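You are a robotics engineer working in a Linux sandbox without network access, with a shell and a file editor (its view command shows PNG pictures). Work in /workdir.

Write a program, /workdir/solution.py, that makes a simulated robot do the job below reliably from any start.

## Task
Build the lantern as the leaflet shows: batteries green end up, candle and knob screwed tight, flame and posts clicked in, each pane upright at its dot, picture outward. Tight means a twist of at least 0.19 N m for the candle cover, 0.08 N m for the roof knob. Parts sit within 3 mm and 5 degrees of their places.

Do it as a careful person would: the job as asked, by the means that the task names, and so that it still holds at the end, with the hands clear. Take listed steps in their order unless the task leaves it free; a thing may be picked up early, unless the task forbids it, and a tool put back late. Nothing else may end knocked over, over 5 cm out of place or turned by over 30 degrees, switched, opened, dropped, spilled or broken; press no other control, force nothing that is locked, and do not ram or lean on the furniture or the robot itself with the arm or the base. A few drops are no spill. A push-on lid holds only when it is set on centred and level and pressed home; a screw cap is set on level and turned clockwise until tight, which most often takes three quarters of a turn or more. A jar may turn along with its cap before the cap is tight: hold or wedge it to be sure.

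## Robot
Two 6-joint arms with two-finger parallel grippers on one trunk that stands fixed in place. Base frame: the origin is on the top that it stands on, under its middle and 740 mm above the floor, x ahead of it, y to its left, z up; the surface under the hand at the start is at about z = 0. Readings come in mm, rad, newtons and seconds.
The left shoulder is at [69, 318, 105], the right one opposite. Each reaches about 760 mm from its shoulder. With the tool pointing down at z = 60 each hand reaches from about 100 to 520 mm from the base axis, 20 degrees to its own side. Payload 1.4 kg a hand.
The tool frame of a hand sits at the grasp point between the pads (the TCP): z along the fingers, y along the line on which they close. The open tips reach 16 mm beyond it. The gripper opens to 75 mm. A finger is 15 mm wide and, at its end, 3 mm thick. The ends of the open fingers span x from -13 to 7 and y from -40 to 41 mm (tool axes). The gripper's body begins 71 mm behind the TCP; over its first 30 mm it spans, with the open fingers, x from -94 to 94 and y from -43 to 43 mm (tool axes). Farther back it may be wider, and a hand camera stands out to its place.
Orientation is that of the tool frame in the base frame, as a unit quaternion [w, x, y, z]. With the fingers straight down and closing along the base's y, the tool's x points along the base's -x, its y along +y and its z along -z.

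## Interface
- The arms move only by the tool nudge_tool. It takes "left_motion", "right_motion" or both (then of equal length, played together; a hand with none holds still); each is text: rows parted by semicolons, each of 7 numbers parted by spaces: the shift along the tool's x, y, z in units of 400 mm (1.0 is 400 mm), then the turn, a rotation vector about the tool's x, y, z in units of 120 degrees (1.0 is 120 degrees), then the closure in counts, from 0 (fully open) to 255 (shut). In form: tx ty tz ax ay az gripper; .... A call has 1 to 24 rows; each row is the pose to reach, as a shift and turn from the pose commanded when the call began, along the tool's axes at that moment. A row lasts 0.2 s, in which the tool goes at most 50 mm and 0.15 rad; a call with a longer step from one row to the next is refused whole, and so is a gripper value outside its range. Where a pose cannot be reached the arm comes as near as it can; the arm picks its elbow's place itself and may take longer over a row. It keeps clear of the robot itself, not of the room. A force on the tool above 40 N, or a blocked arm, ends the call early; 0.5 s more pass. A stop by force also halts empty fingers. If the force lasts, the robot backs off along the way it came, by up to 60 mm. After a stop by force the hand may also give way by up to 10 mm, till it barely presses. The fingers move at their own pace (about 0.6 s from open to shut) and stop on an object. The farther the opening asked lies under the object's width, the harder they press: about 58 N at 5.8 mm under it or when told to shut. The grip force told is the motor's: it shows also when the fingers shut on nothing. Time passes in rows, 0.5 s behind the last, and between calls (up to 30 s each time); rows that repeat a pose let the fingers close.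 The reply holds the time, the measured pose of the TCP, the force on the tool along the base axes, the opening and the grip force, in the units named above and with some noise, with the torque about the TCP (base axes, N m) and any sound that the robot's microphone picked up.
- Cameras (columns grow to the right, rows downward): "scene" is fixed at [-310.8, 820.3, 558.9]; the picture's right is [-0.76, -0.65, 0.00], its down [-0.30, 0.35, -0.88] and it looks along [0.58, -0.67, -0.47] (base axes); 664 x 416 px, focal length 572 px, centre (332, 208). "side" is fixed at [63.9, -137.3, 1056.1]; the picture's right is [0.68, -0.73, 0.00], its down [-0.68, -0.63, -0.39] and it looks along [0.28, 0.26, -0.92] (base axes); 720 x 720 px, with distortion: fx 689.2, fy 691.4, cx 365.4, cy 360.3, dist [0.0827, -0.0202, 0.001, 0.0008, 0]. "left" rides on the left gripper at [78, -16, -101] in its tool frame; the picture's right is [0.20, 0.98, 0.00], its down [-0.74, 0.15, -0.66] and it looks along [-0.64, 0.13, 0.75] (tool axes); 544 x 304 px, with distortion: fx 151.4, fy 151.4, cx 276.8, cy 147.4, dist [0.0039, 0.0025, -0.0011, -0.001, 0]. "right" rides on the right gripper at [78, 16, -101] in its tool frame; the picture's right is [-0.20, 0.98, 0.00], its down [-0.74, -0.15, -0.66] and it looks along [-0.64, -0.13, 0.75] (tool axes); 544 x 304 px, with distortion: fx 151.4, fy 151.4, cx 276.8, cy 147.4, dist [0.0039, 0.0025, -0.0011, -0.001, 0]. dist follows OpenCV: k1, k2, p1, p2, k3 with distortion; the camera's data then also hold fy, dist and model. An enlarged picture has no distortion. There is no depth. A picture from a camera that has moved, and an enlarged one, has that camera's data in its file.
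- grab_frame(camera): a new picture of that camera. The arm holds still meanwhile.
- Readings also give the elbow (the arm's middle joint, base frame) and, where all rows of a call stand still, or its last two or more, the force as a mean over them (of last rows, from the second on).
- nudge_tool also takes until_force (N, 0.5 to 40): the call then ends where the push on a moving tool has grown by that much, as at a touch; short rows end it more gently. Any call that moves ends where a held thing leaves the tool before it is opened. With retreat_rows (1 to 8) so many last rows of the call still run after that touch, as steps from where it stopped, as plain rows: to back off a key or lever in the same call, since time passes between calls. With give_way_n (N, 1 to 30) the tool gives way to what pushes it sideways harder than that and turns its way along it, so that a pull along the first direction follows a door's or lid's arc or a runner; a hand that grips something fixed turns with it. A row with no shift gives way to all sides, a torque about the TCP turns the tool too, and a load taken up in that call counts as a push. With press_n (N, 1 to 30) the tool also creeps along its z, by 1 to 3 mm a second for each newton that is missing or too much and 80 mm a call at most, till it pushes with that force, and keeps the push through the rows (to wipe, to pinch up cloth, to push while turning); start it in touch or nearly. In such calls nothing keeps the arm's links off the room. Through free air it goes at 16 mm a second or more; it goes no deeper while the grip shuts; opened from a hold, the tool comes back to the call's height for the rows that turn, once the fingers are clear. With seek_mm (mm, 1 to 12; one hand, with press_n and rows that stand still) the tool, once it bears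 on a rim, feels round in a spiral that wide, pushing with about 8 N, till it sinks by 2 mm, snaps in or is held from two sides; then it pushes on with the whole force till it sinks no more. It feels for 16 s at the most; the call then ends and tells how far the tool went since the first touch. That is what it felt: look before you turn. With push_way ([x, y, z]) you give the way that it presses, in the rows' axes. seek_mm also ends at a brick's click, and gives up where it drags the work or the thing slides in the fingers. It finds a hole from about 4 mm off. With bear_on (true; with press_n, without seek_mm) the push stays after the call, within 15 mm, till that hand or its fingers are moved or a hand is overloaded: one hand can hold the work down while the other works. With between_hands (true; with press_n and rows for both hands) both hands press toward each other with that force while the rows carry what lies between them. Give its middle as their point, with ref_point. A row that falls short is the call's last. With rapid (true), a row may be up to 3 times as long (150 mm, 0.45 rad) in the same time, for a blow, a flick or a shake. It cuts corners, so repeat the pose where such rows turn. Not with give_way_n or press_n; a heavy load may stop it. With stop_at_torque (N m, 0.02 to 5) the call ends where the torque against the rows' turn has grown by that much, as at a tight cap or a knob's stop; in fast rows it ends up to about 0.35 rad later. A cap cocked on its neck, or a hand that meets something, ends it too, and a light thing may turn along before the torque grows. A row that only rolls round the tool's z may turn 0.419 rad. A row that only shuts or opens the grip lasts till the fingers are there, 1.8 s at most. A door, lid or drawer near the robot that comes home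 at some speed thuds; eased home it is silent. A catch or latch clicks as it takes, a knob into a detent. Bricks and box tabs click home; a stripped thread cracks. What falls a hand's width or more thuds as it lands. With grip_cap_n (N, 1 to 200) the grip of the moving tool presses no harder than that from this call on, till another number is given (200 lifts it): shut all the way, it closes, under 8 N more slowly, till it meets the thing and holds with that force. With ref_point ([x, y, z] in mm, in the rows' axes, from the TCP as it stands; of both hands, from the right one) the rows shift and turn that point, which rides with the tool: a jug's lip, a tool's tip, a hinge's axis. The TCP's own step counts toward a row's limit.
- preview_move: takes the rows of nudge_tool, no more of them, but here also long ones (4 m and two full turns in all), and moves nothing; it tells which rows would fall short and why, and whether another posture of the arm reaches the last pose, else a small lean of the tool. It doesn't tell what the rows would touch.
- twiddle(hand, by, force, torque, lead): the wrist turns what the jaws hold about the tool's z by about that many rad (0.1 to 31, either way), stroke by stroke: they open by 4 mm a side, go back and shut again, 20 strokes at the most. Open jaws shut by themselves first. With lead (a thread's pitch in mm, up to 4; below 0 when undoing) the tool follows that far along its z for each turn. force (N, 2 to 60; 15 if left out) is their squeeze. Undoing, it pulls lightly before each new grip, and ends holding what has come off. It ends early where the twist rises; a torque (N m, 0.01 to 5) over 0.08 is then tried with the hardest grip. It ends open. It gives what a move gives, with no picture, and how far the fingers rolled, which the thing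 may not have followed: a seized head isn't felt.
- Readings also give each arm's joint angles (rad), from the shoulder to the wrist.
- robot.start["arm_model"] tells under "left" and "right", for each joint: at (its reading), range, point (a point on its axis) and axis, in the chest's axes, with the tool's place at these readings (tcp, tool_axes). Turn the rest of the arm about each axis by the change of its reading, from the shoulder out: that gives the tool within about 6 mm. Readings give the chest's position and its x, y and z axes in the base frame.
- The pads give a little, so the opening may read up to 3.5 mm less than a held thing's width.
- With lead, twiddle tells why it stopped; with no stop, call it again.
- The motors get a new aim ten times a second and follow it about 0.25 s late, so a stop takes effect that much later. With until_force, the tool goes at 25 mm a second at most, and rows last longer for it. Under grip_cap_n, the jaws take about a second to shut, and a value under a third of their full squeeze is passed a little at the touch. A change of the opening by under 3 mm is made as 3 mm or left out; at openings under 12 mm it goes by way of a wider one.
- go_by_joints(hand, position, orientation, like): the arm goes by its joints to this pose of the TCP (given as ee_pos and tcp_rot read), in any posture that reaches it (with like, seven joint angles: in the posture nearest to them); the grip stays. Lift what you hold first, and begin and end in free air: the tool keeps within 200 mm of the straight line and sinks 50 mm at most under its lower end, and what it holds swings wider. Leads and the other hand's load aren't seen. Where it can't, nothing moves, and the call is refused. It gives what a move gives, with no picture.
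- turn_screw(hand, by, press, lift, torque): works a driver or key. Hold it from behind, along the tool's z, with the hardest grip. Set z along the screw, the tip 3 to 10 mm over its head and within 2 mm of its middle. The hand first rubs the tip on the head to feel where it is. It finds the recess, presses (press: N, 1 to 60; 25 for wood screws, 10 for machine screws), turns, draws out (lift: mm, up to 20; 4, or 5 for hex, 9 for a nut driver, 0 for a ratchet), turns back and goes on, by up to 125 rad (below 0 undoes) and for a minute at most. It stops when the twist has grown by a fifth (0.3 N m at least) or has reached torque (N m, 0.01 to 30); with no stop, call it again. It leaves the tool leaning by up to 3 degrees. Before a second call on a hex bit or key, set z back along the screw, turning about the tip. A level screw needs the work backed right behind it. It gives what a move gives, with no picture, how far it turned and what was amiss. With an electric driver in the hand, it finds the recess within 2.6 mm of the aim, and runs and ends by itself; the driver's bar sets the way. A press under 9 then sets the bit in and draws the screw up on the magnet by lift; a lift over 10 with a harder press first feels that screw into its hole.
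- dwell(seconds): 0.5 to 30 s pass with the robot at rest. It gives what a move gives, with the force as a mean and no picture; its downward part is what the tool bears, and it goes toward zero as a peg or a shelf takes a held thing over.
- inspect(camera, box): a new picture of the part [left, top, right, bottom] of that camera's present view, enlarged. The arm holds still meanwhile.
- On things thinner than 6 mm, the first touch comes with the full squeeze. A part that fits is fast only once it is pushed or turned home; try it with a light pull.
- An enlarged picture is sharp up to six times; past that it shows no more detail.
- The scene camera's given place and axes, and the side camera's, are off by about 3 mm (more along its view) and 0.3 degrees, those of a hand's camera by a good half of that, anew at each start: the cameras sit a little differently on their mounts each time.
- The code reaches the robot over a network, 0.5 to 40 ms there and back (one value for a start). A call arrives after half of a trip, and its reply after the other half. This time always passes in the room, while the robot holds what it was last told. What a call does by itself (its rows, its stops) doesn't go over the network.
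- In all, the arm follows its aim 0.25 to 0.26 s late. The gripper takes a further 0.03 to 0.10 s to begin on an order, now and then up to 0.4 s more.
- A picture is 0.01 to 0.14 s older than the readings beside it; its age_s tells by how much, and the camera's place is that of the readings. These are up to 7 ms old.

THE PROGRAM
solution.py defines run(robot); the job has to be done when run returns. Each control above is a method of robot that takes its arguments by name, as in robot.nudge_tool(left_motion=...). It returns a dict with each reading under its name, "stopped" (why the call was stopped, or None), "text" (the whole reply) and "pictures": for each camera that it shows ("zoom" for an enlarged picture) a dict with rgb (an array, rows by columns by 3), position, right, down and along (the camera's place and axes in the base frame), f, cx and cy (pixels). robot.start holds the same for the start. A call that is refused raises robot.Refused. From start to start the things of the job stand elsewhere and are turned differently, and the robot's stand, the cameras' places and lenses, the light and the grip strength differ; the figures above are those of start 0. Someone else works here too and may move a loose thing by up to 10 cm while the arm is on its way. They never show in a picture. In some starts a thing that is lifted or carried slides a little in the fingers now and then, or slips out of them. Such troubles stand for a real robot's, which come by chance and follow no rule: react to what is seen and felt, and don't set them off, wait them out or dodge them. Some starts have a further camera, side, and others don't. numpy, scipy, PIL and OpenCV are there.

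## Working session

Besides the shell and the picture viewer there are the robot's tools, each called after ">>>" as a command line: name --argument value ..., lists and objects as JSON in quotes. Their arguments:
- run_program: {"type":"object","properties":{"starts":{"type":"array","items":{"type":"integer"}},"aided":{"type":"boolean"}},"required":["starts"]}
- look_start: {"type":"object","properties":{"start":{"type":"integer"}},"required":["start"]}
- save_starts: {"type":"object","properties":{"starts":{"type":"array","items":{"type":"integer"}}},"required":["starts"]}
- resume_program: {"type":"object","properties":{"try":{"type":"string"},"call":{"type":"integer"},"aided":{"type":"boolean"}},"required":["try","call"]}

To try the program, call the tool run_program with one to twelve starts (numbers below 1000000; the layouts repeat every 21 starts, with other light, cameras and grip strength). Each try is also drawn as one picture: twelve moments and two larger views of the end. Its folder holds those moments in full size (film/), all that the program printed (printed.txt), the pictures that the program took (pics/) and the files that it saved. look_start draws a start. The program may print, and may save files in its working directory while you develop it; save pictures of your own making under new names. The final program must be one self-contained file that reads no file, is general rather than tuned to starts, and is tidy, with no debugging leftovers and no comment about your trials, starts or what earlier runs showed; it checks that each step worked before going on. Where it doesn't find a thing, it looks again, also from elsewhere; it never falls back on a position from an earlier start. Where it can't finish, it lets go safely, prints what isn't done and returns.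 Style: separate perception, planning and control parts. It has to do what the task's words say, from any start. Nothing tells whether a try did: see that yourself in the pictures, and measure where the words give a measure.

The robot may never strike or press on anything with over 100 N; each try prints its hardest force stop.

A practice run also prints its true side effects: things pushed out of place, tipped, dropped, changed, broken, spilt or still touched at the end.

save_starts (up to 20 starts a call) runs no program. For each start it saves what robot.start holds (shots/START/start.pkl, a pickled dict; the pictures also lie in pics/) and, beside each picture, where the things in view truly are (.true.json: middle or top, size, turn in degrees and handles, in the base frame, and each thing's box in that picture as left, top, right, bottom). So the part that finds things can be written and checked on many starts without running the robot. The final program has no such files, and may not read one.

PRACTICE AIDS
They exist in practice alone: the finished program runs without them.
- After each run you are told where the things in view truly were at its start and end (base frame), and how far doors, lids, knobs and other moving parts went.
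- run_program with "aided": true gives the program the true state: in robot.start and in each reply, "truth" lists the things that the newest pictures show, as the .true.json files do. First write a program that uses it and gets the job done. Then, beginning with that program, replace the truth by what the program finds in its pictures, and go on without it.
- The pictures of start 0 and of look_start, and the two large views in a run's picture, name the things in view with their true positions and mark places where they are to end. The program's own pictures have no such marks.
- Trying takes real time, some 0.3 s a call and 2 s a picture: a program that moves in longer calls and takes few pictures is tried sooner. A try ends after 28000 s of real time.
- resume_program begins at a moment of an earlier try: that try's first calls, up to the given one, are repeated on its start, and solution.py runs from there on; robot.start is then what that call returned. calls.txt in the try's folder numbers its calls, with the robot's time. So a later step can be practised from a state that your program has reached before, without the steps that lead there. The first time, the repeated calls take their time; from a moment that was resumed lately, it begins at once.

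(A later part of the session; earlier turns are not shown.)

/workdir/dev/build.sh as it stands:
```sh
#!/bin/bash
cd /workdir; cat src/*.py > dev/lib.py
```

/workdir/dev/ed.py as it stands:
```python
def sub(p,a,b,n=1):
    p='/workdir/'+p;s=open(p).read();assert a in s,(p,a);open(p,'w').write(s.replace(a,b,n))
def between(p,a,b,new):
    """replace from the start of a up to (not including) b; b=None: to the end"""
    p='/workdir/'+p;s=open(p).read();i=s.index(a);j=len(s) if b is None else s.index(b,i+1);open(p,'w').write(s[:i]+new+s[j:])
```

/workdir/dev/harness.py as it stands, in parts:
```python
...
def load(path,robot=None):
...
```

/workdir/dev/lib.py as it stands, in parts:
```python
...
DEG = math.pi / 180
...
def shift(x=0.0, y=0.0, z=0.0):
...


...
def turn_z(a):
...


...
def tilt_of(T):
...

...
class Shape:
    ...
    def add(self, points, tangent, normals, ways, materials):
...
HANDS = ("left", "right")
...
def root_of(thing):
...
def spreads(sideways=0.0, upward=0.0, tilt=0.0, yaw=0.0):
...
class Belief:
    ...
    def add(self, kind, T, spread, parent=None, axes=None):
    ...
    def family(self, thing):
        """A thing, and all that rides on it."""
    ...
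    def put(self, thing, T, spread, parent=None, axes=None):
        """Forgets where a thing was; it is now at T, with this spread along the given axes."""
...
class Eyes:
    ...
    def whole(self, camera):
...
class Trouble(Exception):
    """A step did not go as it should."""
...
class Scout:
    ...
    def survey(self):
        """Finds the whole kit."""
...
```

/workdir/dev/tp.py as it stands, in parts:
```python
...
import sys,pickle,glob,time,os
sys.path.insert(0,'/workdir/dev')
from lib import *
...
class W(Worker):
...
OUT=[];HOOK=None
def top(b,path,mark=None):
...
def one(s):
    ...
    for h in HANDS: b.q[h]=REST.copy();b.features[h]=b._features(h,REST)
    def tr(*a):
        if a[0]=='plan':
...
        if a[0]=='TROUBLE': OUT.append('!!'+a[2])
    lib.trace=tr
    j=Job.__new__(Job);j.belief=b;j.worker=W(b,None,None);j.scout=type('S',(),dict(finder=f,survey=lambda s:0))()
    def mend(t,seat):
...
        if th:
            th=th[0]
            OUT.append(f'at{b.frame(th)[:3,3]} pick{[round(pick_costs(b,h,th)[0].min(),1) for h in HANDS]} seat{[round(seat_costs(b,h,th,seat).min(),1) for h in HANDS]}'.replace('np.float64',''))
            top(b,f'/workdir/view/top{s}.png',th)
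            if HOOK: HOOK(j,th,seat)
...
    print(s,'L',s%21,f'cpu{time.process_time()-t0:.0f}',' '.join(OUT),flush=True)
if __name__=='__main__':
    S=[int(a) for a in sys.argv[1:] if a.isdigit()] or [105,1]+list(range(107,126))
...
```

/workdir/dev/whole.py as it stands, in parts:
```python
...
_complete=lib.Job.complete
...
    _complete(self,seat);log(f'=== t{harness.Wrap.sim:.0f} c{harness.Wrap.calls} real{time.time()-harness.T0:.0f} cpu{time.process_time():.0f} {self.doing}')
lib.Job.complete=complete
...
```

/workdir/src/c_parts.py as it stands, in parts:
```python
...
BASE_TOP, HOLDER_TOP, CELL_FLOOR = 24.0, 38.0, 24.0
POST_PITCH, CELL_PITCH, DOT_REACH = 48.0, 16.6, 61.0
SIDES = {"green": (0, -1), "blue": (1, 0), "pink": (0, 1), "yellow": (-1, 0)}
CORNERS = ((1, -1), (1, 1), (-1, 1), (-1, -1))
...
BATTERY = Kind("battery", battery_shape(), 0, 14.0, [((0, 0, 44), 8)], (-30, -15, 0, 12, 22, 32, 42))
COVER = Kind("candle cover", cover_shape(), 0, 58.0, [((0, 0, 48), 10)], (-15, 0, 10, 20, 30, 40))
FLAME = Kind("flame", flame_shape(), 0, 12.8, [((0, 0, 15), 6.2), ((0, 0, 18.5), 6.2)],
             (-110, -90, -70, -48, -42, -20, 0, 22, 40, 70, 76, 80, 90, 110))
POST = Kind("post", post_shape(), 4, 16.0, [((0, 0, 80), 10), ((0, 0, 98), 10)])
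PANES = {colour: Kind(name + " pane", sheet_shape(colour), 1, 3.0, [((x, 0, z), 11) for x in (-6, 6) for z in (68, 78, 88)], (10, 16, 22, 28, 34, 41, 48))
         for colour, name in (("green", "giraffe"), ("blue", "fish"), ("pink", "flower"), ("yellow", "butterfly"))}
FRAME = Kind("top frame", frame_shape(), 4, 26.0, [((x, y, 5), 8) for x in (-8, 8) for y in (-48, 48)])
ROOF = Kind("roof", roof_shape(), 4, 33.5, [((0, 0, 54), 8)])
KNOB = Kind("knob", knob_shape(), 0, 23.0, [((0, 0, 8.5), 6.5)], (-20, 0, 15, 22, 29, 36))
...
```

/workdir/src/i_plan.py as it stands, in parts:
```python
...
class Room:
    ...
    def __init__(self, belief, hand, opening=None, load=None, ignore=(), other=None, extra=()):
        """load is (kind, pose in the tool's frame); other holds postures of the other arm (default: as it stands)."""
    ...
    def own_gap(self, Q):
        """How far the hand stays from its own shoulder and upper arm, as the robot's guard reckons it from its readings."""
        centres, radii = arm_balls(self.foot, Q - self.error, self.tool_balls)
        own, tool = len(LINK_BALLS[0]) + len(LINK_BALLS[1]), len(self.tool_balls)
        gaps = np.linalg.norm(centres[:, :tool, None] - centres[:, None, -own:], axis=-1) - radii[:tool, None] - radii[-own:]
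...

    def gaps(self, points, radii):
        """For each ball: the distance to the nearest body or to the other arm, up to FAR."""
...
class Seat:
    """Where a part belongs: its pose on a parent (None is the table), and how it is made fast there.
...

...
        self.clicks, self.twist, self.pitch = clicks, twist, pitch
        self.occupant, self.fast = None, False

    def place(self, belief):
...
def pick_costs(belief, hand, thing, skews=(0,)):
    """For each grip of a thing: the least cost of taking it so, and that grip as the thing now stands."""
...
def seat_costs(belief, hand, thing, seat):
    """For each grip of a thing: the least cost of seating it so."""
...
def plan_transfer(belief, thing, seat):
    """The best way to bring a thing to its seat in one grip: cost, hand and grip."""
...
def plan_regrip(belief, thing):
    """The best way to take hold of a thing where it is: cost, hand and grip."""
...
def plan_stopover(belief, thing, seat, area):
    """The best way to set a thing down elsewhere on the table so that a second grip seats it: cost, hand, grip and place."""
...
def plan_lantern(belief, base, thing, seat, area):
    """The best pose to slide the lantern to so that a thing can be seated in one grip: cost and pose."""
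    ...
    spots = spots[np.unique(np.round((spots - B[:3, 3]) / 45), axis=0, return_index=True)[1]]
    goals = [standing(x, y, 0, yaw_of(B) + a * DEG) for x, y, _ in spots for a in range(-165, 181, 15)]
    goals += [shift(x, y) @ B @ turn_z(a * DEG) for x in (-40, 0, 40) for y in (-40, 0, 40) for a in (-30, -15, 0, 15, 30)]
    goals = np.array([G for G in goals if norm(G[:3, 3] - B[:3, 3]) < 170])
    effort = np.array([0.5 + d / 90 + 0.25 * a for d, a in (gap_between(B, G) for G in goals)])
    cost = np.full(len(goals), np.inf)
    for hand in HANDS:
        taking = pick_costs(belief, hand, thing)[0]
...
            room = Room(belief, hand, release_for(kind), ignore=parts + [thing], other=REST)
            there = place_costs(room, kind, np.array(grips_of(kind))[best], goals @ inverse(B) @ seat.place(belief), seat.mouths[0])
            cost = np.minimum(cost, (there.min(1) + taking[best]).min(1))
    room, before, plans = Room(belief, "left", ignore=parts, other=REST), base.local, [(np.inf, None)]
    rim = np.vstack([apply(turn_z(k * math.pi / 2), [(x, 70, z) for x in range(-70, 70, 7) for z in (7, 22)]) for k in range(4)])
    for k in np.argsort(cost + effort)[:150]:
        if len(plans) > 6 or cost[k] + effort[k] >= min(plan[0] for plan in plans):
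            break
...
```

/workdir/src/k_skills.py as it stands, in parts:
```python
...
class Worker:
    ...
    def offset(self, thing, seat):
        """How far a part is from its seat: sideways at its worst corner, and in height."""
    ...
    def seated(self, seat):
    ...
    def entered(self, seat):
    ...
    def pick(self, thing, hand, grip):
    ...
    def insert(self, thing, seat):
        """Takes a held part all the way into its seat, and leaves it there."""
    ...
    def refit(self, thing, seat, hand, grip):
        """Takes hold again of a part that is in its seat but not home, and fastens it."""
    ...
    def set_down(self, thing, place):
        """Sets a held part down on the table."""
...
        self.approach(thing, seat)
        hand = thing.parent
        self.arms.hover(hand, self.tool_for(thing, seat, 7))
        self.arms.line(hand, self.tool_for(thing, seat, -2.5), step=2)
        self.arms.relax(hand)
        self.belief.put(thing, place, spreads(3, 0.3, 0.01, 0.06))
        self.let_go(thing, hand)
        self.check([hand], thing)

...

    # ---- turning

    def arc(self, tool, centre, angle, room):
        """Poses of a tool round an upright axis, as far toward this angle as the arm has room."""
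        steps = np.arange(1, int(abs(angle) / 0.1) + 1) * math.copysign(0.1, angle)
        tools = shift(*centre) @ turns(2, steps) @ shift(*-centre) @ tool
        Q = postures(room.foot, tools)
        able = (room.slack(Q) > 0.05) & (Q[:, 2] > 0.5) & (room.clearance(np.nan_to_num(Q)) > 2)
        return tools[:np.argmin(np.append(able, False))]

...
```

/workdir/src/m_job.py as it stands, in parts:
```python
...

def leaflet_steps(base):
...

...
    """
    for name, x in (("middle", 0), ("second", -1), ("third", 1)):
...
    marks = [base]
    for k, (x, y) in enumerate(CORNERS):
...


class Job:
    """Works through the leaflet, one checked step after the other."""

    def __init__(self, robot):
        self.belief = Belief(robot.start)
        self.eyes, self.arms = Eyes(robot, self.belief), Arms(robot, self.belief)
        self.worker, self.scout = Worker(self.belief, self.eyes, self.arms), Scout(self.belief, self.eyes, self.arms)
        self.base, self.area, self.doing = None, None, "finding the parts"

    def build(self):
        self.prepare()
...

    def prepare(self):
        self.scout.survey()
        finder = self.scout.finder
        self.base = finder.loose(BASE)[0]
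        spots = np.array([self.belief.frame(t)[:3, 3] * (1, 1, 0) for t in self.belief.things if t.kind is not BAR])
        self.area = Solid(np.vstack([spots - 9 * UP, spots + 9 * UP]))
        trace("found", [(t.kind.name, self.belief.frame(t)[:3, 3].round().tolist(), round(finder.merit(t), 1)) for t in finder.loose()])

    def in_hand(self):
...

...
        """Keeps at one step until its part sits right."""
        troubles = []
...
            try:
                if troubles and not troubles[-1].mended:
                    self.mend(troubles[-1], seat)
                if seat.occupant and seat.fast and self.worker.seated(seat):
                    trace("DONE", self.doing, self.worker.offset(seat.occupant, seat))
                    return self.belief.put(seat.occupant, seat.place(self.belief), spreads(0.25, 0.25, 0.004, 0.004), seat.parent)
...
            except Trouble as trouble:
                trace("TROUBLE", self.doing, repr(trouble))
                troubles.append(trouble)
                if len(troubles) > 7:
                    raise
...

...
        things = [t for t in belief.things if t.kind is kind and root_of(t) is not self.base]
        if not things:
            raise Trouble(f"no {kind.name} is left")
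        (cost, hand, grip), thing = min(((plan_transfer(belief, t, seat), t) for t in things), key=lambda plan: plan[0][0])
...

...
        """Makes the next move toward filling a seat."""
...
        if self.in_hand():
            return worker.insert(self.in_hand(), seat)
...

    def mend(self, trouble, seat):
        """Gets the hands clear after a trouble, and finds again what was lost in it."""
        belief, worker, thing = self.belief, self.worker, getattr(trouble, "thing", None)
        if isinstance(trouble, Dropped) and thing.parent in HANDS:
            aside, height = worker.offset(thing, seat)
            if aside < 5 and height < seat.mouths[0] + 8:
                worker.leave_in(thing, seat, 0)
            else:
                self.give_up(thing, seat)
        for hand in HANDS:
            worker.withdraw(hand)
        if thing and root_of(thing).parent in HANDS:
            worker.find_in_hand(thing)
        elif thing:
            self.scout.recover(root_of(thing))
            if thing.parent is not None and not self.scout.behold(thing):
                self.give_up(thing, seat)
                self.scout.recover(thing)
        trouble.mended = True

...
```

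View /workdir/view/top1.png

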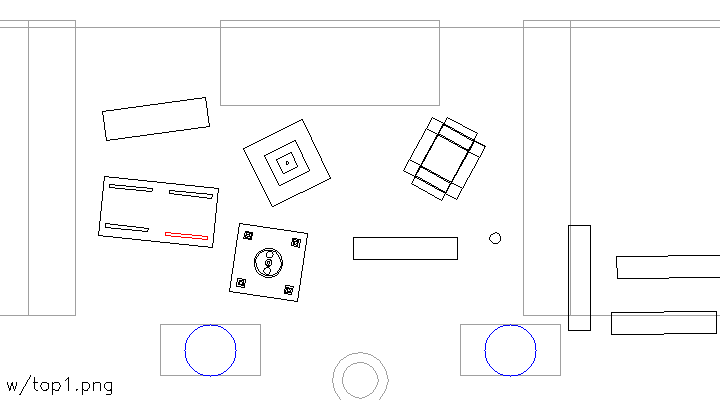

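```bash
cd /workdir && cat > /tmp/e6.py <<'EOF'
import sys;sys.path.insert(0,'/workdir/dev')
from ed import *
sub('src/c_parts.py','70, 76, 83, 90, 110)','70, 76, 80, 90, 110)')
sub('src/i_plan.py','return gaps.min((1, 2)) + 1','return gaps.min((1, 2)) + 3')
sub('src/i_plan.py','''        best = [g for g in np.argsort(taking)[:16] if np.isfinite(taking[g])]
        if best:''','''        best = np.flatnonzero(np.isfinite(taking))
        if len(best):''')
between('src/m_job.py','def leaflet_steps','class Job','''def leaflet_steps(base):
    """The steps in the leaflet's order, each a list of seats that may be filled in any order.

    A step is made up once the earlier ones are done.
    """
    for name, x in (("middle", 0), ("second", -1), ("third", 1)):
        yield [Seat(BATTERY, base, shift(x * CELL_PITCH, 0, CELL_FLOOR), (14,), 0.6, [base], name=f"{name} battery")]
    cover = Seat(COVER, base, shift(0, 0, BASE_TOP), (51, 14), 1.0, [base], twist=0.38, pitch=3.0)
    yield [cover]
    yield [Seat(FLAME, cover.occupant, shift(0, 0, 55), (7,), 0.5, [cover.occupant, base], clicks=True)]
    marks = [base]
    for k, (x, y) in enumerate(CORNERS):
        post = Seat(POST, base, shift(x * POST_PITCH, y * POST_PITCH, BASE_TOP), (12,), 0.9, [base], clicks=True, name=f"post {k + 1}")
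        yield [post]
        marks.append(post.occupant)
    yield [Seat(PANES[colour], base, turn_z(k * math.pi / 2) @ shift(0, -POST_PITCH, BASE_TOP), (110,), 1.5, marks)
           for k, colour in enumerate(SIDES)]
    frame = Seat(FRAME, base, shift(0, 0, 134), (7,), 1.1, marks)
    yield [frame]
    roof = Seat(ROOF, frame.occupant, shift(0, 0, 1.5), (6.5,), 1.4, [frame.occupant, base])
    yield [roof]
    yield [Seat(KNOB, roof.occupant, shift(0, 0, 62.2), (7.5,), 0.6, [roof.occupant], twist=0.2, pitch=0.95)]


''')
between('src/i_plan.py','    def __init__(self, parent, local, mouths','        self.clicks, self.twist','''    def __init__(self, kind, parent, local, mouths=(0.0,), play=1.0, marks=(), clicks=False, twist=0.0, pitch=0.0, name=None):
        self.kind, self.name, self.parent, self.local = kind, name or kind.name, parent, local
        self.mouths, self.play, self.marks = mouths, play, list(marks)
''')
sub('src/k_skills.py','seat = Seat(None, place)','seat = Seat(thing.kind, None, place)')
between('src/m_job.py','    def build(self','    def prepare(','''    def build(self):
        self.prepare()
        for seats in leaflet_steps(self.base):
            while seats:
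                seat = min(seats, key=lambda s: self.options(s)[0][0]) if len(seats) > 1 else seats[0]
                self.doing = seat.name
                self.complete(seat)
                seats.remove(seat)

''')
between('src/m_job.py','    def complete(self','    def mend(','''    def complete(self, seat):
        """Keeps at one step until its part sits right."""
        troubles = []
        for _ in range(16):
            try:
                if troubles and not troubles[-1].mended:
                    self.mend(troubles[-1], seat)
                if seat.occupant and seat.fast and self.worker.seated(seat):
                    trace("DONE", self.doing, self.worker.offset(seat.occupant, seat))
                    return self.belief.put(seat.occupant, seat.place(self.belief), spreads(0.25, 0.25, 0.004, 0.004), seat.parent)
                self.advance(seat)
            except Trouble as trouble:
                trace("TROUBLE", self.doing, repr(trouble))
                troubles.append(trouble)
                if len(troubles) > 7:
                    raise
        raise Trouble(f"the {seat.name} does not come to sit right")

    def options(self, seat):
        """The moves that lead toward filling an empty seat, the cheapest first: cost, skill and its arguments."""
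        belief, worker, kind = self.belief, self.worker, seat.kind
        things = [t for t in belief.things if t.kind is kind and root_of(t) is not self.base]
        if not things:
            raise Trouble(f"no {kind.name} is left")
        (cost, hand, grip), thing = min(((plan_transfer(belief, t, seat), t) for t in things), key=lambda plan: plan[0][0])
        options = [(cost, worker.pick, (thing, hand, grip))]
        parts = belief.family(self.base)
        handles = [t for t in parts if t.kind is POST] or [t for t in parts if t.kind is COVER]
        if cost > 2.5 and handles and not any(t.kind is FRAME for t in parts):
            cost, goal = plan_lantern(belief, self.base, thing, seat, self.area)
            options.append((cost, worker.slide, (self.base, handles, goal)))
        if options[0][0] > 4 and kind not in PANES.values() and thing.parent is None:
            cost, *stopover = plan_stopover(belief, thing, seat, self.area)
            options.append((cost + 2, worker.shift_over, (thing, *stopover)))
        return sorted(options, key=lambda option: option[0])

    def advance(self, seat):
        """Makes the next move toward filling a seat."""
        worker = self.worker
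        if self.in_hand():
            return worker.insert(self.in_hand(), seat)
        if seat.occupant:
            thing, seat.fast = seat.occupant, False
            cost, hand, grip = plan_regrip(self.belief, thing)
            trace("again", seat.name, cost, worker.offset(thing, seat))
            if not np.isfinite(cost):
                raise Trouble(f"no grip on the {seat.name}")
            if worker.entered(seat):
                return worker.refit(thing, seat, hand, grip)
            worker.pick(thing, hand, grip)
            seat.occupant = None
            return None
        options = self.options(seat)
        trace("plan", seat.name, [(o[1].__name__, round(float(o[0]), 1)) for o in options], *[(o[2][1], round(180 - tilt_of(o[2][2]) / DEG)) for o in options[:1] if o[1] != worker.slide])
        cost, skill, arguments = options[0]
        if not np.isfinite(cost):
            raise Trouble(f"no way to bring the {seat.name} to its seat")
        return skill(*arguments)

''')
sub('src/k_skills.py','''    # ---- turning
''','''    def shift_over(self, thing, hand, grip, place):
        """Moves a part to another place on the table."""
        self.pick(thing, hand, grip)
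        self.set_down(thing, place)

    # ---- turning
''')
sub('dev/whole.py','def complete(self,kind,seat):\n    _complete(self,kind,seat)','def complete(self,seat):\n    _complete(self,seat)')
between('dev/tp.py','    def tr(*a):','if __name__','''    def tr(*a):
        if a[0]=='plan':
            if a[2][0][0]!='slide': OUT.append(f'{a[1][:3]}{a[3][0][0].upper()}{a[2][0][1]:.1f}')
        if a[0]=='TROUBLE': OUT.append('!!'+a[2])
    lib.trace=tr
    j=Job.__new__(Job);j.belief=b;j.worker=W(b,None,None);j.scout=type('S',(),dict(finder=f,survey=lambda s:0))()
    def mend(t,seat):
        th=[x for x in b.things if x.kind is seat.kind and root_of(x) is not j.base]
        if th:
            th=th[0]
            OUT.append(f'at{b.frame(th)[:3,3]} pick{[round(pick_costs(b,h,th)[0].min(),1) for h in HANDS]} seat{[round(seat_costs(b,h,th,seat).min(),1) for h in HANDS]}'.replace('np.float64',''))
            top(b,f'/workdir/view/top{s}.png',th)
            if HOOK: HOOK(j,th,seat)
        else: th=b.add(seat.kind,shift(),spreads())
        b.put(th,seat.place(b),spreads(),seat.parent);seat.occupant=th;seat.fast=True;t.mended=True
    j.mend=mend;j.build()
    print(s,'L',s%21,f'cpu{time.process_time()-t0:.0f}',' '.join(OUT),flush=True)
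''')
EOF
python3 /tmp/e6.py && dev/build.sh && cd /tmp/w && OMP_NUM_THREADS=1 python3 /workdir/dev/tp.py 2>&1 | sort -n -k3 | sed 's/ pos[LR]0\.[0-9]//g; s/SLIDE//g' | cut -c1-330
```

```text
105 L 0 cpu8 midL0.1 secL0.8 thiR0.5 canL0.1 flaL5.1 (3,60) floL0.1 (0,90) fisL0.2 (0,90) girL0.2 (30,90) butL0.8 topR0.2 rooL0.5 knoL3.8
1 L 1 cpu6 midL0.1 secL0.5 thiL0.6 canL0.2 flaL6.0 floL0.7 (4,75) fisL0.5 (0,180) butL0.9 (0,90) (40,0) girL0.5 topR0.2 rooL0.6 knoR4.2
107 L 2 cpu10 midL0.1 secR0.5 thiL0.7 canL0.1 flaR10.5 STOP flaR4.0 fisL0.3 (6,90) floL0.3 (0,90) butL0.8 (0,90) girL0.4 topR0.2 rooL0.5 knoL4.0
108 L 3 cpu5 midL0.1 secL0.3 thiL0.5 canL0.1 flaL5.2 (15,90) fisL0.3 (0,90) floL0.3 girL1.2 (0,60) butL1.3 topL0.3 rooL0.5 knoL3.8
109 L 4 cpu6 midR0.1 secR0.4 thiR0.9 canR0.1 flaR4.5 girL0.3 (40,30) fisL0.8 (68,105) butL0.2 (0,90) floL0.3 topR0.1 rooR0.5 knoR3.8
110 L 5 cpu6 midL0.1 secL0.5 thiL0.5 canL0.1 flaL4.7 (4,60) floL0.2 (0,90) fisL0.2 (0,165) butL0.3 (0,75) girL0.8 topL0.2 rooL0.5 knoL4.4
111 L 6 cpu9 midL0.1 secL0.5 thiR0.5 canR0.2 flaR4.5 butL0.3 (1,75) floL0.3 (0,90) fisL0.3 (0,90) girL1.9 topR0.2 rooL0.8 knoL3.9
112 L 7 cpu7 midL0.1 secL0.8 thiR0.5 canL0.1 flaR4.4 butL0.6 (26,60) floL0.2 (0,90) fisL0.2 (0,105) girL1.1 topL0.1 rooL0.6 !!Trouble('no knob is left')
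113 L 8 cpu8 midR0.1 secR0.8 thiR0.3 canR0.1 flaR19.5 STOP flaR4.7 floR0.2 (9,90) butR0.2 (34,15) girL0.5 (0,90) fisL0.8 topR0.1 rooR0.4 knoR3.7
114 L 9 cpu11 midR0.1 secR0.7 thiR0.3 canR0.1 flaR10.5 STOP flaL4.4 (18,165) fisL0.6 (0,120) butR0.2 (0,90) floR0.2 (0,120) girL0.5 topR0.1 rooR0.5 knoR4.0
115 L 10 cpu5 midR0.1 secR0.4 thiR0.5 canR0.1 flaR12.0 STOP flaR4.3 girL0.3 (9,60) butR0.4 floL1.4 (0,60) fisL1.0 topR0.1 rooL0.5 knoR3.8
116 L 11 cpu6 midL0.1 secL0.3 thiL0.7 canL0.1 flaL10.7 STOP flaL4.6 fisL0.3 butL1.1 (40,90) floL0.3 girL0.8 topR0.2 rooL0.6 knoL3.6
117 L 12 cpu8 midL0.1 secL0.4 thiL0.7 canL0.1 flaR11.7 STOP flaR4.0 (30,105) fisL0.3 (0,90) floL0.3 girL2.0 (0,45) butL1.3 topR0.2 rooL0.5 knoL3.8
118 L 13 cpu6 midL0.1 secL0.7 thiR0.6 canL0.1 flaL10.6 STOP flaR4.3 (10,60) floL0.5 girL0.9 (0,90) fisL0.5 butL1.4 topL0.1 rooL0.5 knoL4.1
119 L 14 cpu6 midL0.1 secL1.0 thiR0.9 canL0.1 flaL5.8 (14,60) floL0.6 (0,90) fisL0.6 butL2.2 (0,90) girL1.9 topL0.2 rooL0.8 knoL4.2
120 L 15 cpu7 midR0.1 secR0.5 thiR2.6 canR0.1 flaR4.5 girL0.6 (0,30) butR0.3 (8,120) fisL1.0 (0,60) floL1.6 topR0.1 rooR0.6 knoR3.8
121 L 16 cpu11 midL0.1 secL0.5 thiL0.4 canL0.1 flaR10.4 STOP flaR4.2 (22,60) floL0.2 (0,90) fisL0.3 (0,90) girL0.3 (0,105) butL2.8 topL0.2 rooL0.7 knoL3.9
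122 L 17 cpu8 midR0.1 secR0.4 thiR0.6 canR0.1 flaR4.9 (16,135) floR0.2 (0,75) butR0.7 (0,120) fisR1.1 (0,180) (0,27) girL1.9 topR0.1 rooR0.5 knoR3.6
123 L 18 cpu7 midL0.1 secL0.7 thiR1.3 canL0.1 flaL5.6 (22,60) girL0.7 floL1.5 (0,90) butL1.1 fisL1.5 topR0.1 rooL0.5 knoR3.9
124 L 19 cpu6 midR0.1 secR0.4 thiL0.4 canR0.1 flaR2.8 girL0.3 floL1.1 (3,90) butL0.4 fisL0.9 topR0.1 rooR0.5 knoR3.7
125 L 20 cpu11 midL0.1 secL0.7 thiR0.5 canL0.2 flaL10.1 STOP flaR4.0 (0,30) floL0.4 girL0.6 (17,90) fisL0.4 butL0.5 topR0.3 rooL0.6 knoR8.2 STOP knoL3.6
```

```bash
cd /workdir && cp dev/whole.py solution.py && dev/build.sh
```

```text
(no output)
```

>>> run_program --starts '[134,141,146,135]'

```text
start 134: the program ran to its end; ended at 270 s after 323 calls; force stops 0; side effects: none; picture: runs/033_start134/film.png
truly, at the start (base frame, mm): lantern base middle [254.0, -158.0, 19.0], turned 43.0 degrees; battery middle [436.0, -323.0, 25.0], turned -76.0 degrees; battery middle [172.0, -376.0, 25.0], turned -107.0 degrees; battery middle [371.0, -369.0, 25.0], turned 154.0 degrees; giraffe pane middle [285.0, 37.0, 60.0], turned -100.0 degrees; fish pane middle [389.0, 140.0, 60.0], turned -100.0 degrees; flower pane middle [310.0, 154.0, 60.0], turned -100.0 degrees; butterfly pane middle [368.0, 22.0, 60.0], turned -100.0 degrees; top frame middle [472.0, -466.0, 22.0], turned -90.0 degrees; lantern roof middle [465.0, -170.0, 35.0], turned 15.0 degrees; candle cover middle [376.0, -309.0, 31.0], turned -82.0 degrees; flame tip middle [142.0, -315.0, 6.0], turned -166.0 degrees; lantern post middle [559.0, 171.0, 71.0], turned -111.0 degrees; lantern post middle [540.0, 122.0, 71.0], turned -111.0 degrees; lantern post middle [522.0, 73.0, 71.0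], turned -111.0 degrees; lantern post middle [503.0, 25.0, 71.0], turned -111.0 degrees
truly, at the end (base frame, mm): lantern base middle [249.0, -157.0, 19.0], turned 32.0 degrees; battery middle [249.0, -157.0, 49.0], turned -31.0 degrees; battery middle [235.0, -166.0, 49.0], turned 0.0 degrees; battery middle [263.0, -149.0, 49.0], turned -131.0 degrees; giraffe pane middle [285.0, 37.0, 60.0], turned -100.0 degrees; fish pane middle [389.0, 140.0, 60.0], turned -100.0 degrees; flower pane middle [310.0, 154.0, 60.0], turned -100.0 degrees; butterfly pane middle [368.0, 22.0, 60.0], turned -100.0 degrees; top frame middle [472.0, -466.0, 22.0], turned -90.0 degrees; lantern roof middle [465.0, -170.0, 35.0], turned 15.0 degrees; candle cover middle [249.0, -157.0, 55.0], turned 126.0 degrees; flame tip middle [142.0, -315.0, 6.0], turned -166.0 degrees; lantern post middle [559.0, 171.0, 71.0], turned -111.0 degrees; lantern post middle [540.0, 122.0, 71.0], turned -111.0 degrees; lantern post middle [522.0, 73.0, 71.0], turned -111.0 degrees; lantern post middle [503.0, 25.0, 71.0], turned -111.0 degrees
Not done: flame and the steps after it (no way to bring the flame to its seat).

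start 141: the program ran to its end; ended at 1071 s after 1188 calls; force stops 0; side effects: none; picture: runs/033_start141/film.png
truly, at the start (base frame, mm): lantern base middle [292.0, -66.0, 19.0], turned -82.0 degrees; battery middle [186.0, -44.0, 25.0], turned 56.0 degrees; battery middle [128.0, -321.0, 25.0], turned 118.0 degrees; battery middle [406.0, -243.0, 25.0], turned -41.0 degrees; giraffe pane middle [188.0, 114.0, 60.0], turned -88.0 degrees; fish pane middle [267.0, 237.0, 60.0], turned -88.0 degrees; flower pane middle [187.0, 234.0, 60.0], turned -88.0 degrees; butterfly pane middle [272.0, 117.0, 60.0], turned -88.0 degrees; top frame middle [495.0, -358.0, 22.0], turned -96.0 degrees; lantern roof middle [471.0, -85.0, 35.0], turned -5.0 degrees; candle cover middle [464.0, -242.0, 31.0], turned -94.0 degrees; flame tip middle [376.0, -285.0, 6.0], turned 170.0 degrees; lantern post middle [471.0, 195.0, 71.0], turned -103.0 degrees; lantern post middle [460.0, 144.0, 71.0], turned -103.0 degrees; lantern post middle [449.0, 94.0, 71.0], turned -103.0 degrees; lantern post middle [437.0, 43.0, 71.0], turned -103.0 degrees
truly, at the end (base frame, mm): lantern base middle [253.0, -60.0, 19.0], turned 81.0 degrees; battery middle [253.0, -61.0, 49.0], turned -164.0 degrees; battery middle [256.0, -44.0, 49.0], turned -116.0 degrees; battery middle [251.0, -77.0, 49.0], turned -144.0 degrees; giraffe pane middle [301.0, -69.0, 79.0], turned 81.0 degrees; fish pane middle [261.0, -13.0, 79.0], turned 171.0 degrees; flower pane middle [206.0, -52.0, 79.0], turned -99.0 degrees; butterfly pane middle [245.0, -108.0, 79.0], turned -9.0 degrees; top frame middle [253.0, -60.0, 138.0], turned -100.0 degrees; lantern roof middle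 [253.0, -60.0, 170.0], turned -101.0 degrees; candle cover middle [253.0, -60.0, 55.0], turned -78.0 degrees; flame tip middle [253.0, -60.0, 97.0], turned 9.0 degrees; lantern post middle [309.0, -21.0, 77.0], turned -9.0 degrees; lantern post middle [198.0, -100.0, 77.0], turned 79.0 degrees; lantern post middle [293.0, -116.0, 77.0], turned -10.0 degrees; lantern post middle [214.0, -5.0, 77.0], turned -9.0 degrees
The lantern is built.

start 146: the program ran to its end; ended at 998 s after 1128 calls; force stops 0; side effects: none; picture: runs/033_start146/film.png
truly, at the start (base frame, mm): lantern base middle [294.0, 166.0, 19.0], turned -93.0 degrees; battery middle [182.0, 178.0, 25.0], turned 104.0 degrees; battery middle [99.0, 39.0, 25.0], turned -159.0 degrees; battery middle [415.0, -40.0, 25.0], turned 145.0 degrees; giraffe pane middle [227.0, 328.0, 60.0], turned -65.0 degrees; fish pane middle [252.0, 473.0, 60.0], turned -65.0 degrees; flower pane middle [180.0, 439.0, 60.0], turned -65.0 degrees; butterfly pane middle [304.0, 364.0, 60.0], turned -65.0 degrees; top frame middle [475.0, -153.0, 22.0], turned -120.0 degrees; lantern roof middle [464.0, 154.0, 35.0], turned 13.0 degrees; candle cover middle [492.0, 1.0, 31.0], turned -45.0 degrees; flame tip middle [375.0, 33.0, 6.0], turned -7.0 degrees; lantern post middle [438.0, 461.0, 71.0], turned -80.0 degrees; lantern post middle [448.0, 402.0, 72.0], turned -80.0 degrees; lantern post middle [456.0, 359.0, 71.0], turned -80.0 degrees; lantern post middle [465.0, 308.0, 71.0], turned -80.0 degrees
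truly, at the end (base frame, mm): lantern base middle [283.0, 158.0, 19.0], turned 1.0 degrees; battery middle [266.0, 157.0, 49.0], turned 165.0 degrees; battery middle [283.0, 157.0, 49.0], turned -23.0 degrees; battery middle [299.0, 158.0, 49.0], turned -63.0 degrees; giraffe pane middle [285.0, 109.0, 79.0], turned 1.0 degrees; fish pane middle [332.0, 158.0, 79.0], turned 91.0 degrees; flower pane middle [282.0, 206.0, 79.0], turned -179.0 degrees; butterfly pane middle [236.0, 157.0, 79.0], turned -88.0 degrees; top frame middle [283.0, 158.0, 138.0], turned -179.0 degrees; lantern roof middle [283.0, 158.0, 170.0], turned 0.0 degrees; candle cover middle [283.0, 158.0, 55.0], turned -133.0 degrees; flame tip middle [283.0, 158.0, 96.0], turned 9.0 degrees; lantern post middle [237.0, 108.0, 77.0], turned 1.0 degrees; lantern post middle [330.0, 207.0, 77.0], turned 1.0 degrees; lantern post middle [333.0, 111.0, 77.0], turned 1.0 degrees; lantern post middle [234.0, 204.0, 77.0], turned 0.0 degrees
The lantern is built.

start 135: the program ran to its end; ended at 1166 s after 1357 calls; force stops 0; side effects: none; picture: runs/033_start135/film.png
truly, at the start (base frame, mm): lantern base middle [195.0, -146.0, 19.0], turned 7.0 degrees; battery middle [333.0, -114.0, 25.0], turned -149.0 degrees; battery middle [321.0, -477.0, 25.0], turned 139.0 degrees; battery middle [328.0, -260.0, 25.0], turned -171.0 degrees; giraffe pane middle [275.0, 43.0, 60.0], turned -93.0 degrees; fish pane middle [366.0, 158.0, 60.0], turned -93.0 degrees; flower pane middle [286.0, 162.0, 60.0], turned -93.0 degrees; butterfly pane middle [359.0, 38.0, 60.0], turned -93.0 degrees; top frame middle [480.0, -454.0, 22.0], turned -81.0 degrees; lantern roof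 middle [449.0, -252.0, 35.0], turned -102.0 degrees; candle cover middle [252.0, -571.0, 31.0], turned 47.0 degrees; flame tip middle [361.0, -541.0, 6.0], turned -10.0 degrees; lantern post middle [520.0, 148.0, 71.0], turned -96.0 degrees; lantern post middle [514.0, 96.0, 71.0], turned -96.0 degrees; lantern post middle [509.0, 45.0, 71.0], turned -96.0 degrees; lantern post middle [503.0, -7.0, 71.0], turned -96.0 degrees
truly, at the end (base frame, mm): lantern base middle [203.0, -129.0, 19.0], turned -179.0 degrees; battery middle [220.0, -129.0, 49.0], turned 5.0 degrees; battery middle [187.0, -130.0, 49.0], turned 9.0 degrees; giraffe pane middle [203.0, -81.0, 79.0], turned -179.0 degrees; fish pane middle [155.0, -130.0, 79.0], turned -89.0 degrees; flower pane middle [204.0, -178.0, 79.0], turned 1.0 degrees; butterfly pane middle [251.0, -129.0, 79.0], turned 91.0 degrees; top frame middle [203.0, -129.0, 138.0], turned -90.0 degrees; lantern roof middle [203.0, -129.0, 170.0], turned -91.0 degrees; candle cover middle [203.0, -129.0, 55.0], turned 154.0 degrees; flame tip middle [203.0, -129.0, 97.0], turned -83.0 degrees; lantern post middle [155.0, -82.0, 77.0], turned 1.0 degrees; lantern post middle [156.0, -178.0, 77.0], turned 1.0 degrees; lantern post middle [252.0, -177.0, 77.0], turned 0.0 degrees; lantern post middle [251.0, -81.0, 77.0], turned 1.0 degrees; roof knob middle [203.0, -129.0, 208.0], turned -50.0 degrees
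The lantern is built.
```

```bash
cd /workdir && cat > dev/ls <<'EOF'
#!/bin/bash
# short traces of a run: ls run [width]
/workdir/dev/lt "$1" 4000 | grep -v '^ *\(sight\|hunch\|bearings\|face\|found\)' | sed 's/np.float64//g; s/\[ /[/g; s/ \]/]/g; s/\([0-9]\.[0-9][0-9]\)[0-9]*/\1/g; s/ real[0-9]* cpu[0-9]*//; s/ False//g' | awk '/^===/{print;next}{printf "%s",$0}END{print ""}' | cut -c1-${2:-600}
EOF
chmod +x dev/ls; dev/ls runs/033_start134; dev/ls runs/033_start135 900
```

```text
 plan middle battery [('pick', 0.1)] ['right' '12'] aim [0.59 5.6] down 0 [0.59 -4.94] push 3 [0.63 -0.21] DONE middle battery [0.39 -0.3]=== t91 c151 middle battery
 plan second battery [('pick', 0.8)] ['right' '22'] aim [0.71 5.56] aim [0.38 3.93] down 0 [0.82 -4.77] push 3 [0.88 0.03] DONE second battery [0.33 -0.28]=== t124 c186 second battery
 plan third battery [('pick', 0.3)] ['right' '0'] aim [0.49 5.02] down 0 [0.26 -3.56] push 3 [0.25 -0.18] DONE third battery [0.09 -0.28]=== t155 c218 third battery
 plan candle cover [('pick', 0.1)] ['right' '10'] aim [0.17 5.45] down 0 [0.6 -5.03] aim [0.53 6.21] down 0 [0.39 -5.68] screw [2.1 2.08 0.11 3.93] screw [2.7 2.66 0.11 2.66] screw [0.7 0.69 0.08 2.34] screw [1. 0.99 0.06 1.97] screw [0.6 0.59 0.07 1.65] screw [0.5 0.48 0.1 1.41] screw [0.5 0.48 0.04 1.19] screw [0.5 0.49 0.11 0.86] screw [0.3 0.29 0.1 0.71] screw [0.2 0.19 0.04 0.61] screw [0.2 0.18 0.17 0.6] screw [0.2 0.16 0.28 0.55] screw [0.2 0.15 0.49 0.44] screw [0.2 0. 0.49 0.46] DONE candle cover [0.03 0.5]=== t257 c320 candle cover
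 plan flame [('pick', inf), ('slide', inf), ('shift_over', inf)] ['left' '110'] TROUBLE flame Trouble('no way to bring the flame to its seat')advance:2838 < complete:2792=== CP 320 t257 trouble
 plan flame [('pick', inf), ('slide', inf), ('shift_over', inf)] ['left' '110'] TROUBLE flame Trouble('no way to bring the flame to its seat')advance:2838 < complete:2792=== CP 321 t258 trouble
 plan flame [('pick', inf), ('slide', inf), ('shift_over', inf)] ['left' '110'] TROUBLE flame Trouble('no way to bring the flame to its seat')advance:2838 < complete:2792=== CP 321 t258 trouble
 plan flame [('pick', inf), ('slide', inf), ('shift_over', inf)] ['left' '110'] TROUBLE flame Trouble('no way to bring the flame to its seat')advance:2838 < complete:2792=== CP 321 t258 trouble
 plan flame [('pick', inf), ('slide', inf), ('shift_over', inf)] ['left' '110'] TROUBLE flame Trouble('no way to bring the flame to its seat')advance:2838 < complete:2792=== CP 321 t258 trouble
 plan flame [('pick', inf), ('slide', inf), ('shift_over', inf)] ['left' '110'] TROUBLE flame Trouble('no way to bring the flame to its seat')advance:2838 < complete:2792=== CP 321 t258 trouble
 plan flame [('pick', inf), ('slide', inf), ('shift_over', inf)] ['left' '110'] TROUBLE flame Trouble('no way to bring the flame to its seat')advance:2838 < complete:2792=== CP 321 t258 trouble
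 plan flame [('pick', inf), ('slide', inf), ('shift_over', inf)] ['left' '110'] TROUBLE flame Trouble('no way to bring the flame to its seat')=== END t270 c323

 plan middle battery [('pick', 0.1)] ['right' '12'] aim [0.97 6.8] aim [1.01 2.76] aim [0.96 1.68] aim [0.46 2.8] down 0 [2.1 0.45] aim [1.13 2.99] aim [1.29 3.03] aim [2.41 4.23] aim [0.53 4.05] down 0 [0.59 -4.07] push 3 [0.45 0.28] DONE middle battery [0.33 -0.32]=== t94 c175 middle battery
 plan second battery [('pick', 0.7)] ['right' '42'] aim [0.49 3.64] down 0 [1.95 -0.36] aim [2.07 3.13] aim [0.86 4.69] aim [1.05 2.92] aim [1.52 3.35] down 0 [0.74 -3.26] push 3 [0.14 -0.06] DONE second battery [0.11 -0.38]=== t130 c222 second battery
 plan third battery [('pick', 0.3)] ['right' '0'] aim [1.27 5.88] aim [0.66 2.75] down 0 [0.69 -4.46] push 3 [0.44 -0.13] DONE third battery [0.34 -0.39]=== t158 c257 third battery
 plan candle cover [('pick', 0.1)] ['right' '10'] aim [1.6 4.63] aim [0.62 2.89] down 0 [1.34 -3.37] aim [0.26 5.97] down 0 [0.73 -4.44] screw [1.4 1.35 0.08 4.3] screw [3.1 3.02 0.06 2.89] screw [0.3 0.29 -0.01 2.73] screw [1.4 1.36 0.05 2.11] screw [0.8 0.77 0.06 1.74] screw [0.5 0.48 -0.01 1.45] screw [0.3 0.29 0.11 1.33] screw [0.4 0.39 0.05 1.22] screw [0.4 0.39 0.13 1.12] screw [0.4 0.38 0.07 0.87] screw [0.3 0.28 0.17 0.72] screw [0.2 0.17 0.24 0.58] screw [0.2 0.15 0.42 0.51] screw [0.2 0.11 0.51 0.46] screw [0.2 0. 0.47 0.47] DONE candle cover [0.08 0.55]=== t293 c413 candle cover
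 plan flame [('shift_over', 10.5), ('pick', inf), ('slide', inf)] ['right' '90'] plan flame [('pick', 4.5), ('slide', 5.0), ('shift_over', 10.3)] ['left' '80'] aim [1.91 5.51] aim [0.27 2.47] down 0 [0.15 0.47] down 4 [0.22 -0.89] push 12 [0.13 4.25] push 20 [0.5 0.5] True DONE flame [0.12 0.79]=== t363 c475 flame
 plan post 1 [('pick', 0.4)] ['left' '32'] jolted post 0.60 0.80 jolted post 0.58 0.85 aim [2.66 1.01] aim [1.41 2.94] aim [0.66 4.08] down 0 [0.19 -4.05] push 12 [0.31 1.95] push 20 [0.27 0.56] True TROUBLE post 1 Trouble("out of the left arm's reach")postures_for:2130 < aims_for:2134 < line:2146 < hover:2154 < lift:2316 < let_go:2328 < release:2340 < fasten:2468 < insert:2480 < advance:2822 < complete:2792=== CP 514 t400 trouble
 DONE post 1 [0. 0.56]=== t401 c515 post 1
 plan post 2 [('pick', 0.2)] ['left' '32'] aim [2.29 2.48] aim [0.2 2.98] down 0 [0.26 -2.51] push 12 [0.51 1.41] push 20 [0.14 0.28] True DONE post 2 [0.13 0.31]=== t438 c554 post 2
 plan post 3 [('pick', 0.2)] ['left' '32'] aim [1.7 7.08] aim [0.11 2.4] down 0 [0.44 -5.] push 12 [0.58 1.28] push 20 [0.15 0.05] True DONE post 3 [0.14 0.36]=== t478 c592 post 3
 plan post 4 [('pick', 0.5)] ['left' '42'] aim [1.69 5.48] aim [1.25 1.76] aim [0.17 1.21] down 0 [0.21 -3.11] push 12 [0.27 0.17] True DONE post 4 [0.09 0.57]=== t514 c630 post 4
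 plan butterfly pane [('pick', 0.4)] ['right' '28'] aim [1.27 5.38] down 0 [0.94 -3.] lower [0.05 80.97] lower [0.3 54.77] lower [0.59 28.43] lower [0.77 2.14] push 3 [1.08 0.75] DONE butterfly pane [0.75 0.29]=== t551 c674 butterfly pane
 plan flower pane [('slide', 1.2), ('pick', inf)] slid [2.69 0.03] plan flower pane [('pick', 0.3)] ['right' '28'] aim [1.08 10.97] aim [1.44 1.75] down 0 [0.64 -3.99] lower [0.25 77.89] lower [0.8 49.38] lower [0.55 21.15] push 3 [1. 0.58] DONE flower pane [0.21 0.]=== t604 c733 flower pane
 plan giraffe pane [('slide', 1.5), ('pick', inf)] slid [1.42 0.03] plan giraffe pane [('pick', 0.5)] ['left' '34'] jolted giraffe pane 0.15 0.97 jolted post 0.40 0.66 aim [2.27 -3.01] jolted giraffe pane 0.56 0.80 aim [1.67 5.06] aim [3.47 1.84] jolted post 0.67 0.92 aim [6.08 2.69] down 0 [4.38 -2.05] aim [2.27 4.4] aim [1.13 2.13] down 0 [1.09 -5.08] lower [0.22 76.18] lower [0.34 48.78] lower [0.23 19.64] push 3 [0.24 0.19] DONE giraffe pane [0.03 -0.11]=== t671 c809 giraffe pane
 plan fish pane [('slide', 1.5), ('pick', inf)] slid [3.43 0.02] plan fish pane [('pick', 0.6)] ['left' '34'] jolted fish pane 0.29 0.97 aim [1.81 1.08] aim [2.51 3.61] aim [1.57 5.22] down 0 [0.65 -6.57] lower [0.42 74.74] lower [0.25 45.86] lower [0.43 18.51] push 3 [0.32 0.15] DONE fish pane [0.11 -0.23]=== t732 c872 fish pane
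 plan top frame [('pick', 0.1)] ['right' '22'] aim [0.8 6.16] down 0 [0.37 -3.97] push 3 [0.6 1.32] DONE top frame [0.34 0.34]=== t766 c905 top frame
 plan roof [('pick', 0.6)] ['right' '32'] aim [2.57 3.96] aim [0.89 2.9] down 0 [1.32 -4.09] push 3 [1.09 0.47] DONE roof [0.78 -0.13]=== t795 c940 roof
 plan knob [('pick', 4.0)] ['right' '29'] aim [2.51 5.24] aim [1.63 2.83] aim [0.6 2.45] down 0 [0.81 -1.26] screw [0.8 0.79 0.04 6.01] screw [1. 0.99 0.08 6.01] screw [1. 1.01 0.09 5.8] screw [1. 1. 0.05 5.61] screw [1. 1. 0.04 5.4] screw [1. 0.99 0.06 5.29] screw [1. 1. 0.01 5.17] screw [1. 1. 0.04 5.11] screw [1. 1. 0.04 4.75] screw [1. 0.99 0.05 4.69] screw [1. 0.99 0.04 4.55] screw [1. 1. 0.11 4.37] screw [1. 0.99 0.11 4.26] screw [1.1 1.1 0.03 3.99] screw [1. 0.99 0.04 3.89] screw [1.1 1.1 0.06 3.79] screw [1.1 1.1 0.06 3.56] screw [1.1 1.1 0.07 3.39] screw [1.1 1.1 0.04 3.23] screw [1.1 1.09 0.07 3.08] screw [1.1 1.11 0.12 2.99] screw [1.1 1.1 0.01 2.78] screw [1. 0.99 0.05 2.53] screw [1.1 1.1 0.07 2.46] screw [1.1 1.1 0.08 2.23] screw [1.1 1.1 0.06 2.01] screw [1. 0.99 0.07 1.77] screw [1.2 1.19 0.05 1.65] screw [1.2 1.2 0.04 1.51] screw [1.1 1.1 0.1 1.3] screw [1.1 1.1 0.09 1.2
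=== END t1166 c1357
```

View /workdir/runs/033_start135/film.png

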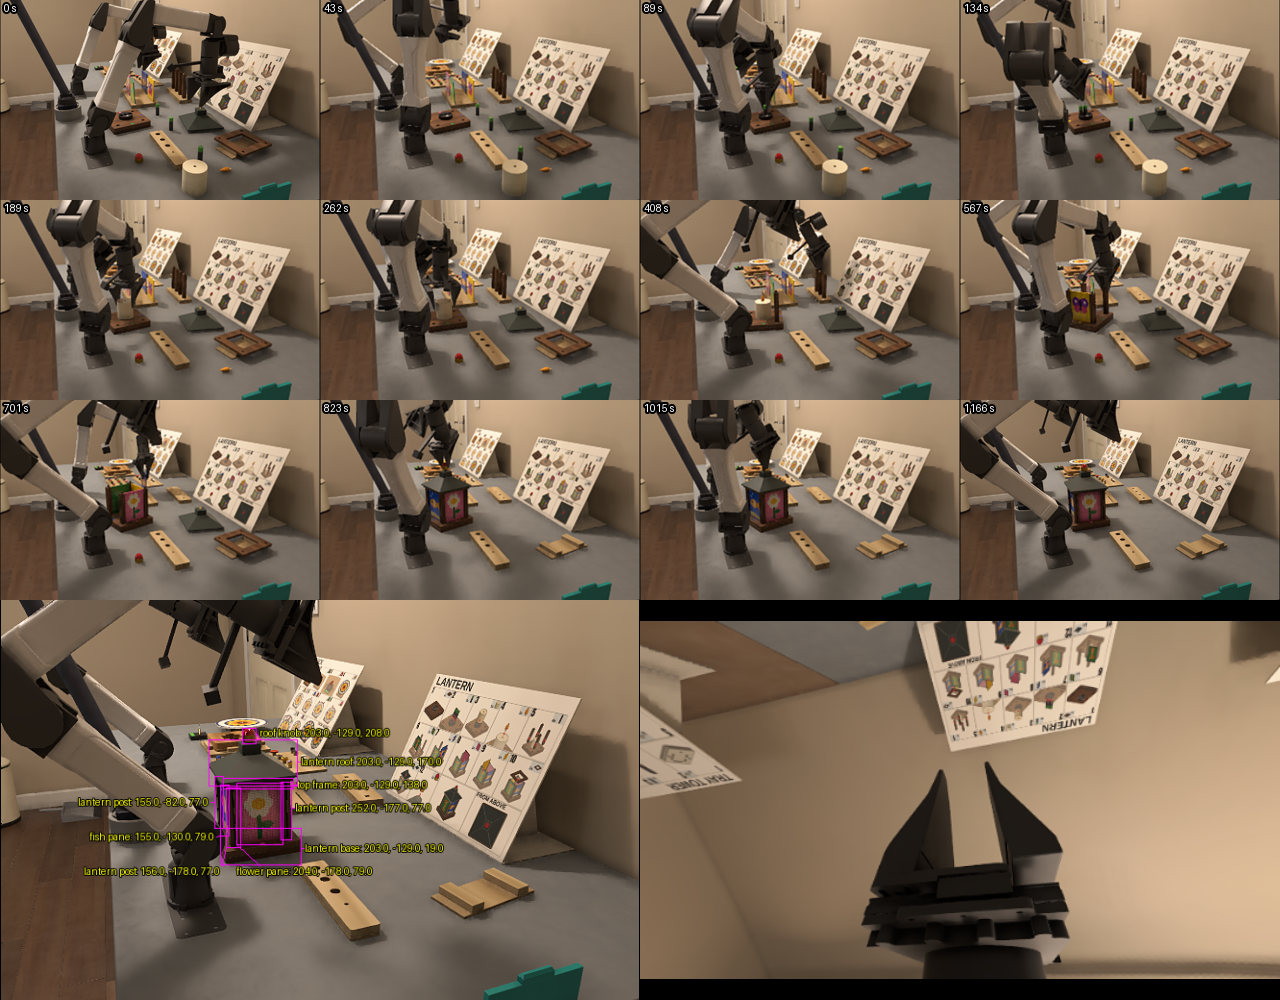

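```bash
cd /workdir && ls view | head -50; ls runs/033_start135/film; python3 -c "
import cv2,glob
f=sorted(glob.glob('runs/033_start135/film/*'));print([cv2.imread(x).shape for x in f][:14])"; ls runs | head -12
```

```text
a.jpg
a.png
b.jpg
b.png
f0.jpg
f1.jpg
f10.jpg
f11.jpg
f2.jpg
f3.jpg
f4.jpg
f5.jpg
f6.jpg
f7.jpg
f8.jpg
f9.jpg
fr.png
left.png
m.jpg
m.png
right.png
scene0.png
scene18.png
scene9.png
side0.png
side18.png
side9.png
top1.png
top107.png
top110.png
top113.png
top115.png
top116.png
top117.png
top118.png
top120.png
top121.png
top123.png
top124.png
top125.png
00_0s.png
01_43s.png
02_89s.png
03_134s.png
04_189s.png
05_262s.png
06_408s.png
07_567s.png
08_701s.png
09_823s.png
10_1015s.png
11_1166s.png
[(400, 640, 3), (400, 640, 3), (400, 640, 3), (400, 640, 3), (400, 640, 3), (400, 640, 3), (400, 640, 3), (400, 640, 3), (400, 640, 3), (400, 640, 3), (400, 640, 3), (400, 640, 3)]
003_start1
004_start1
005_start1
006_start19
007_start36
008_start27
009_start5
010_start2
010_start5
011_start0
012_start0
013_start0
```

```bash
cd /workdir && cat > /tmp/lf.py <<'EOF'
import sys,pickle,glob;sys.path.insert(0,'/workdir/dev')
from lib import *
import lib
st,D,T=pickle.load(open(sorted(glob.glob('/workdir/runs/*_start114/survey.pkl'))[-1],'rb'))
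ims=[cv2.imdecode(v.rgb,1)[:,:,::-1] for c,r,v in D]
print([(c,im.shape) for (c,r,v),im in zip(D,ims)])
cv2.imwrite('/workdir/view/a.jpg',np.vstack([np.hstack([cv2.resize(im,(400,224)) for im in ims[k:k+4]]) for k in (0,4)]))
pickle.dump(ims,open('/tmp/ims.pkl','wb'))
EOF
python3 /tmp/lf.py
```

```text
[('scene', (791, 1263, 3)), ('side', (1385, 1385, 3)), ('left', (896, 1603, 3)), ('left', (896, 1603, 3)), ('left', (896, 1603, 3)), ('left', (896, 1603, 3)), ('left', (896, 1603, 3)), ('right', (896, 1603, 3)), ('right', (896, 1603, 3)), ('right', (896, 1603, 3)), ('right', (896, 1603, 3)), ('right', (896, 1603, 3))]
```

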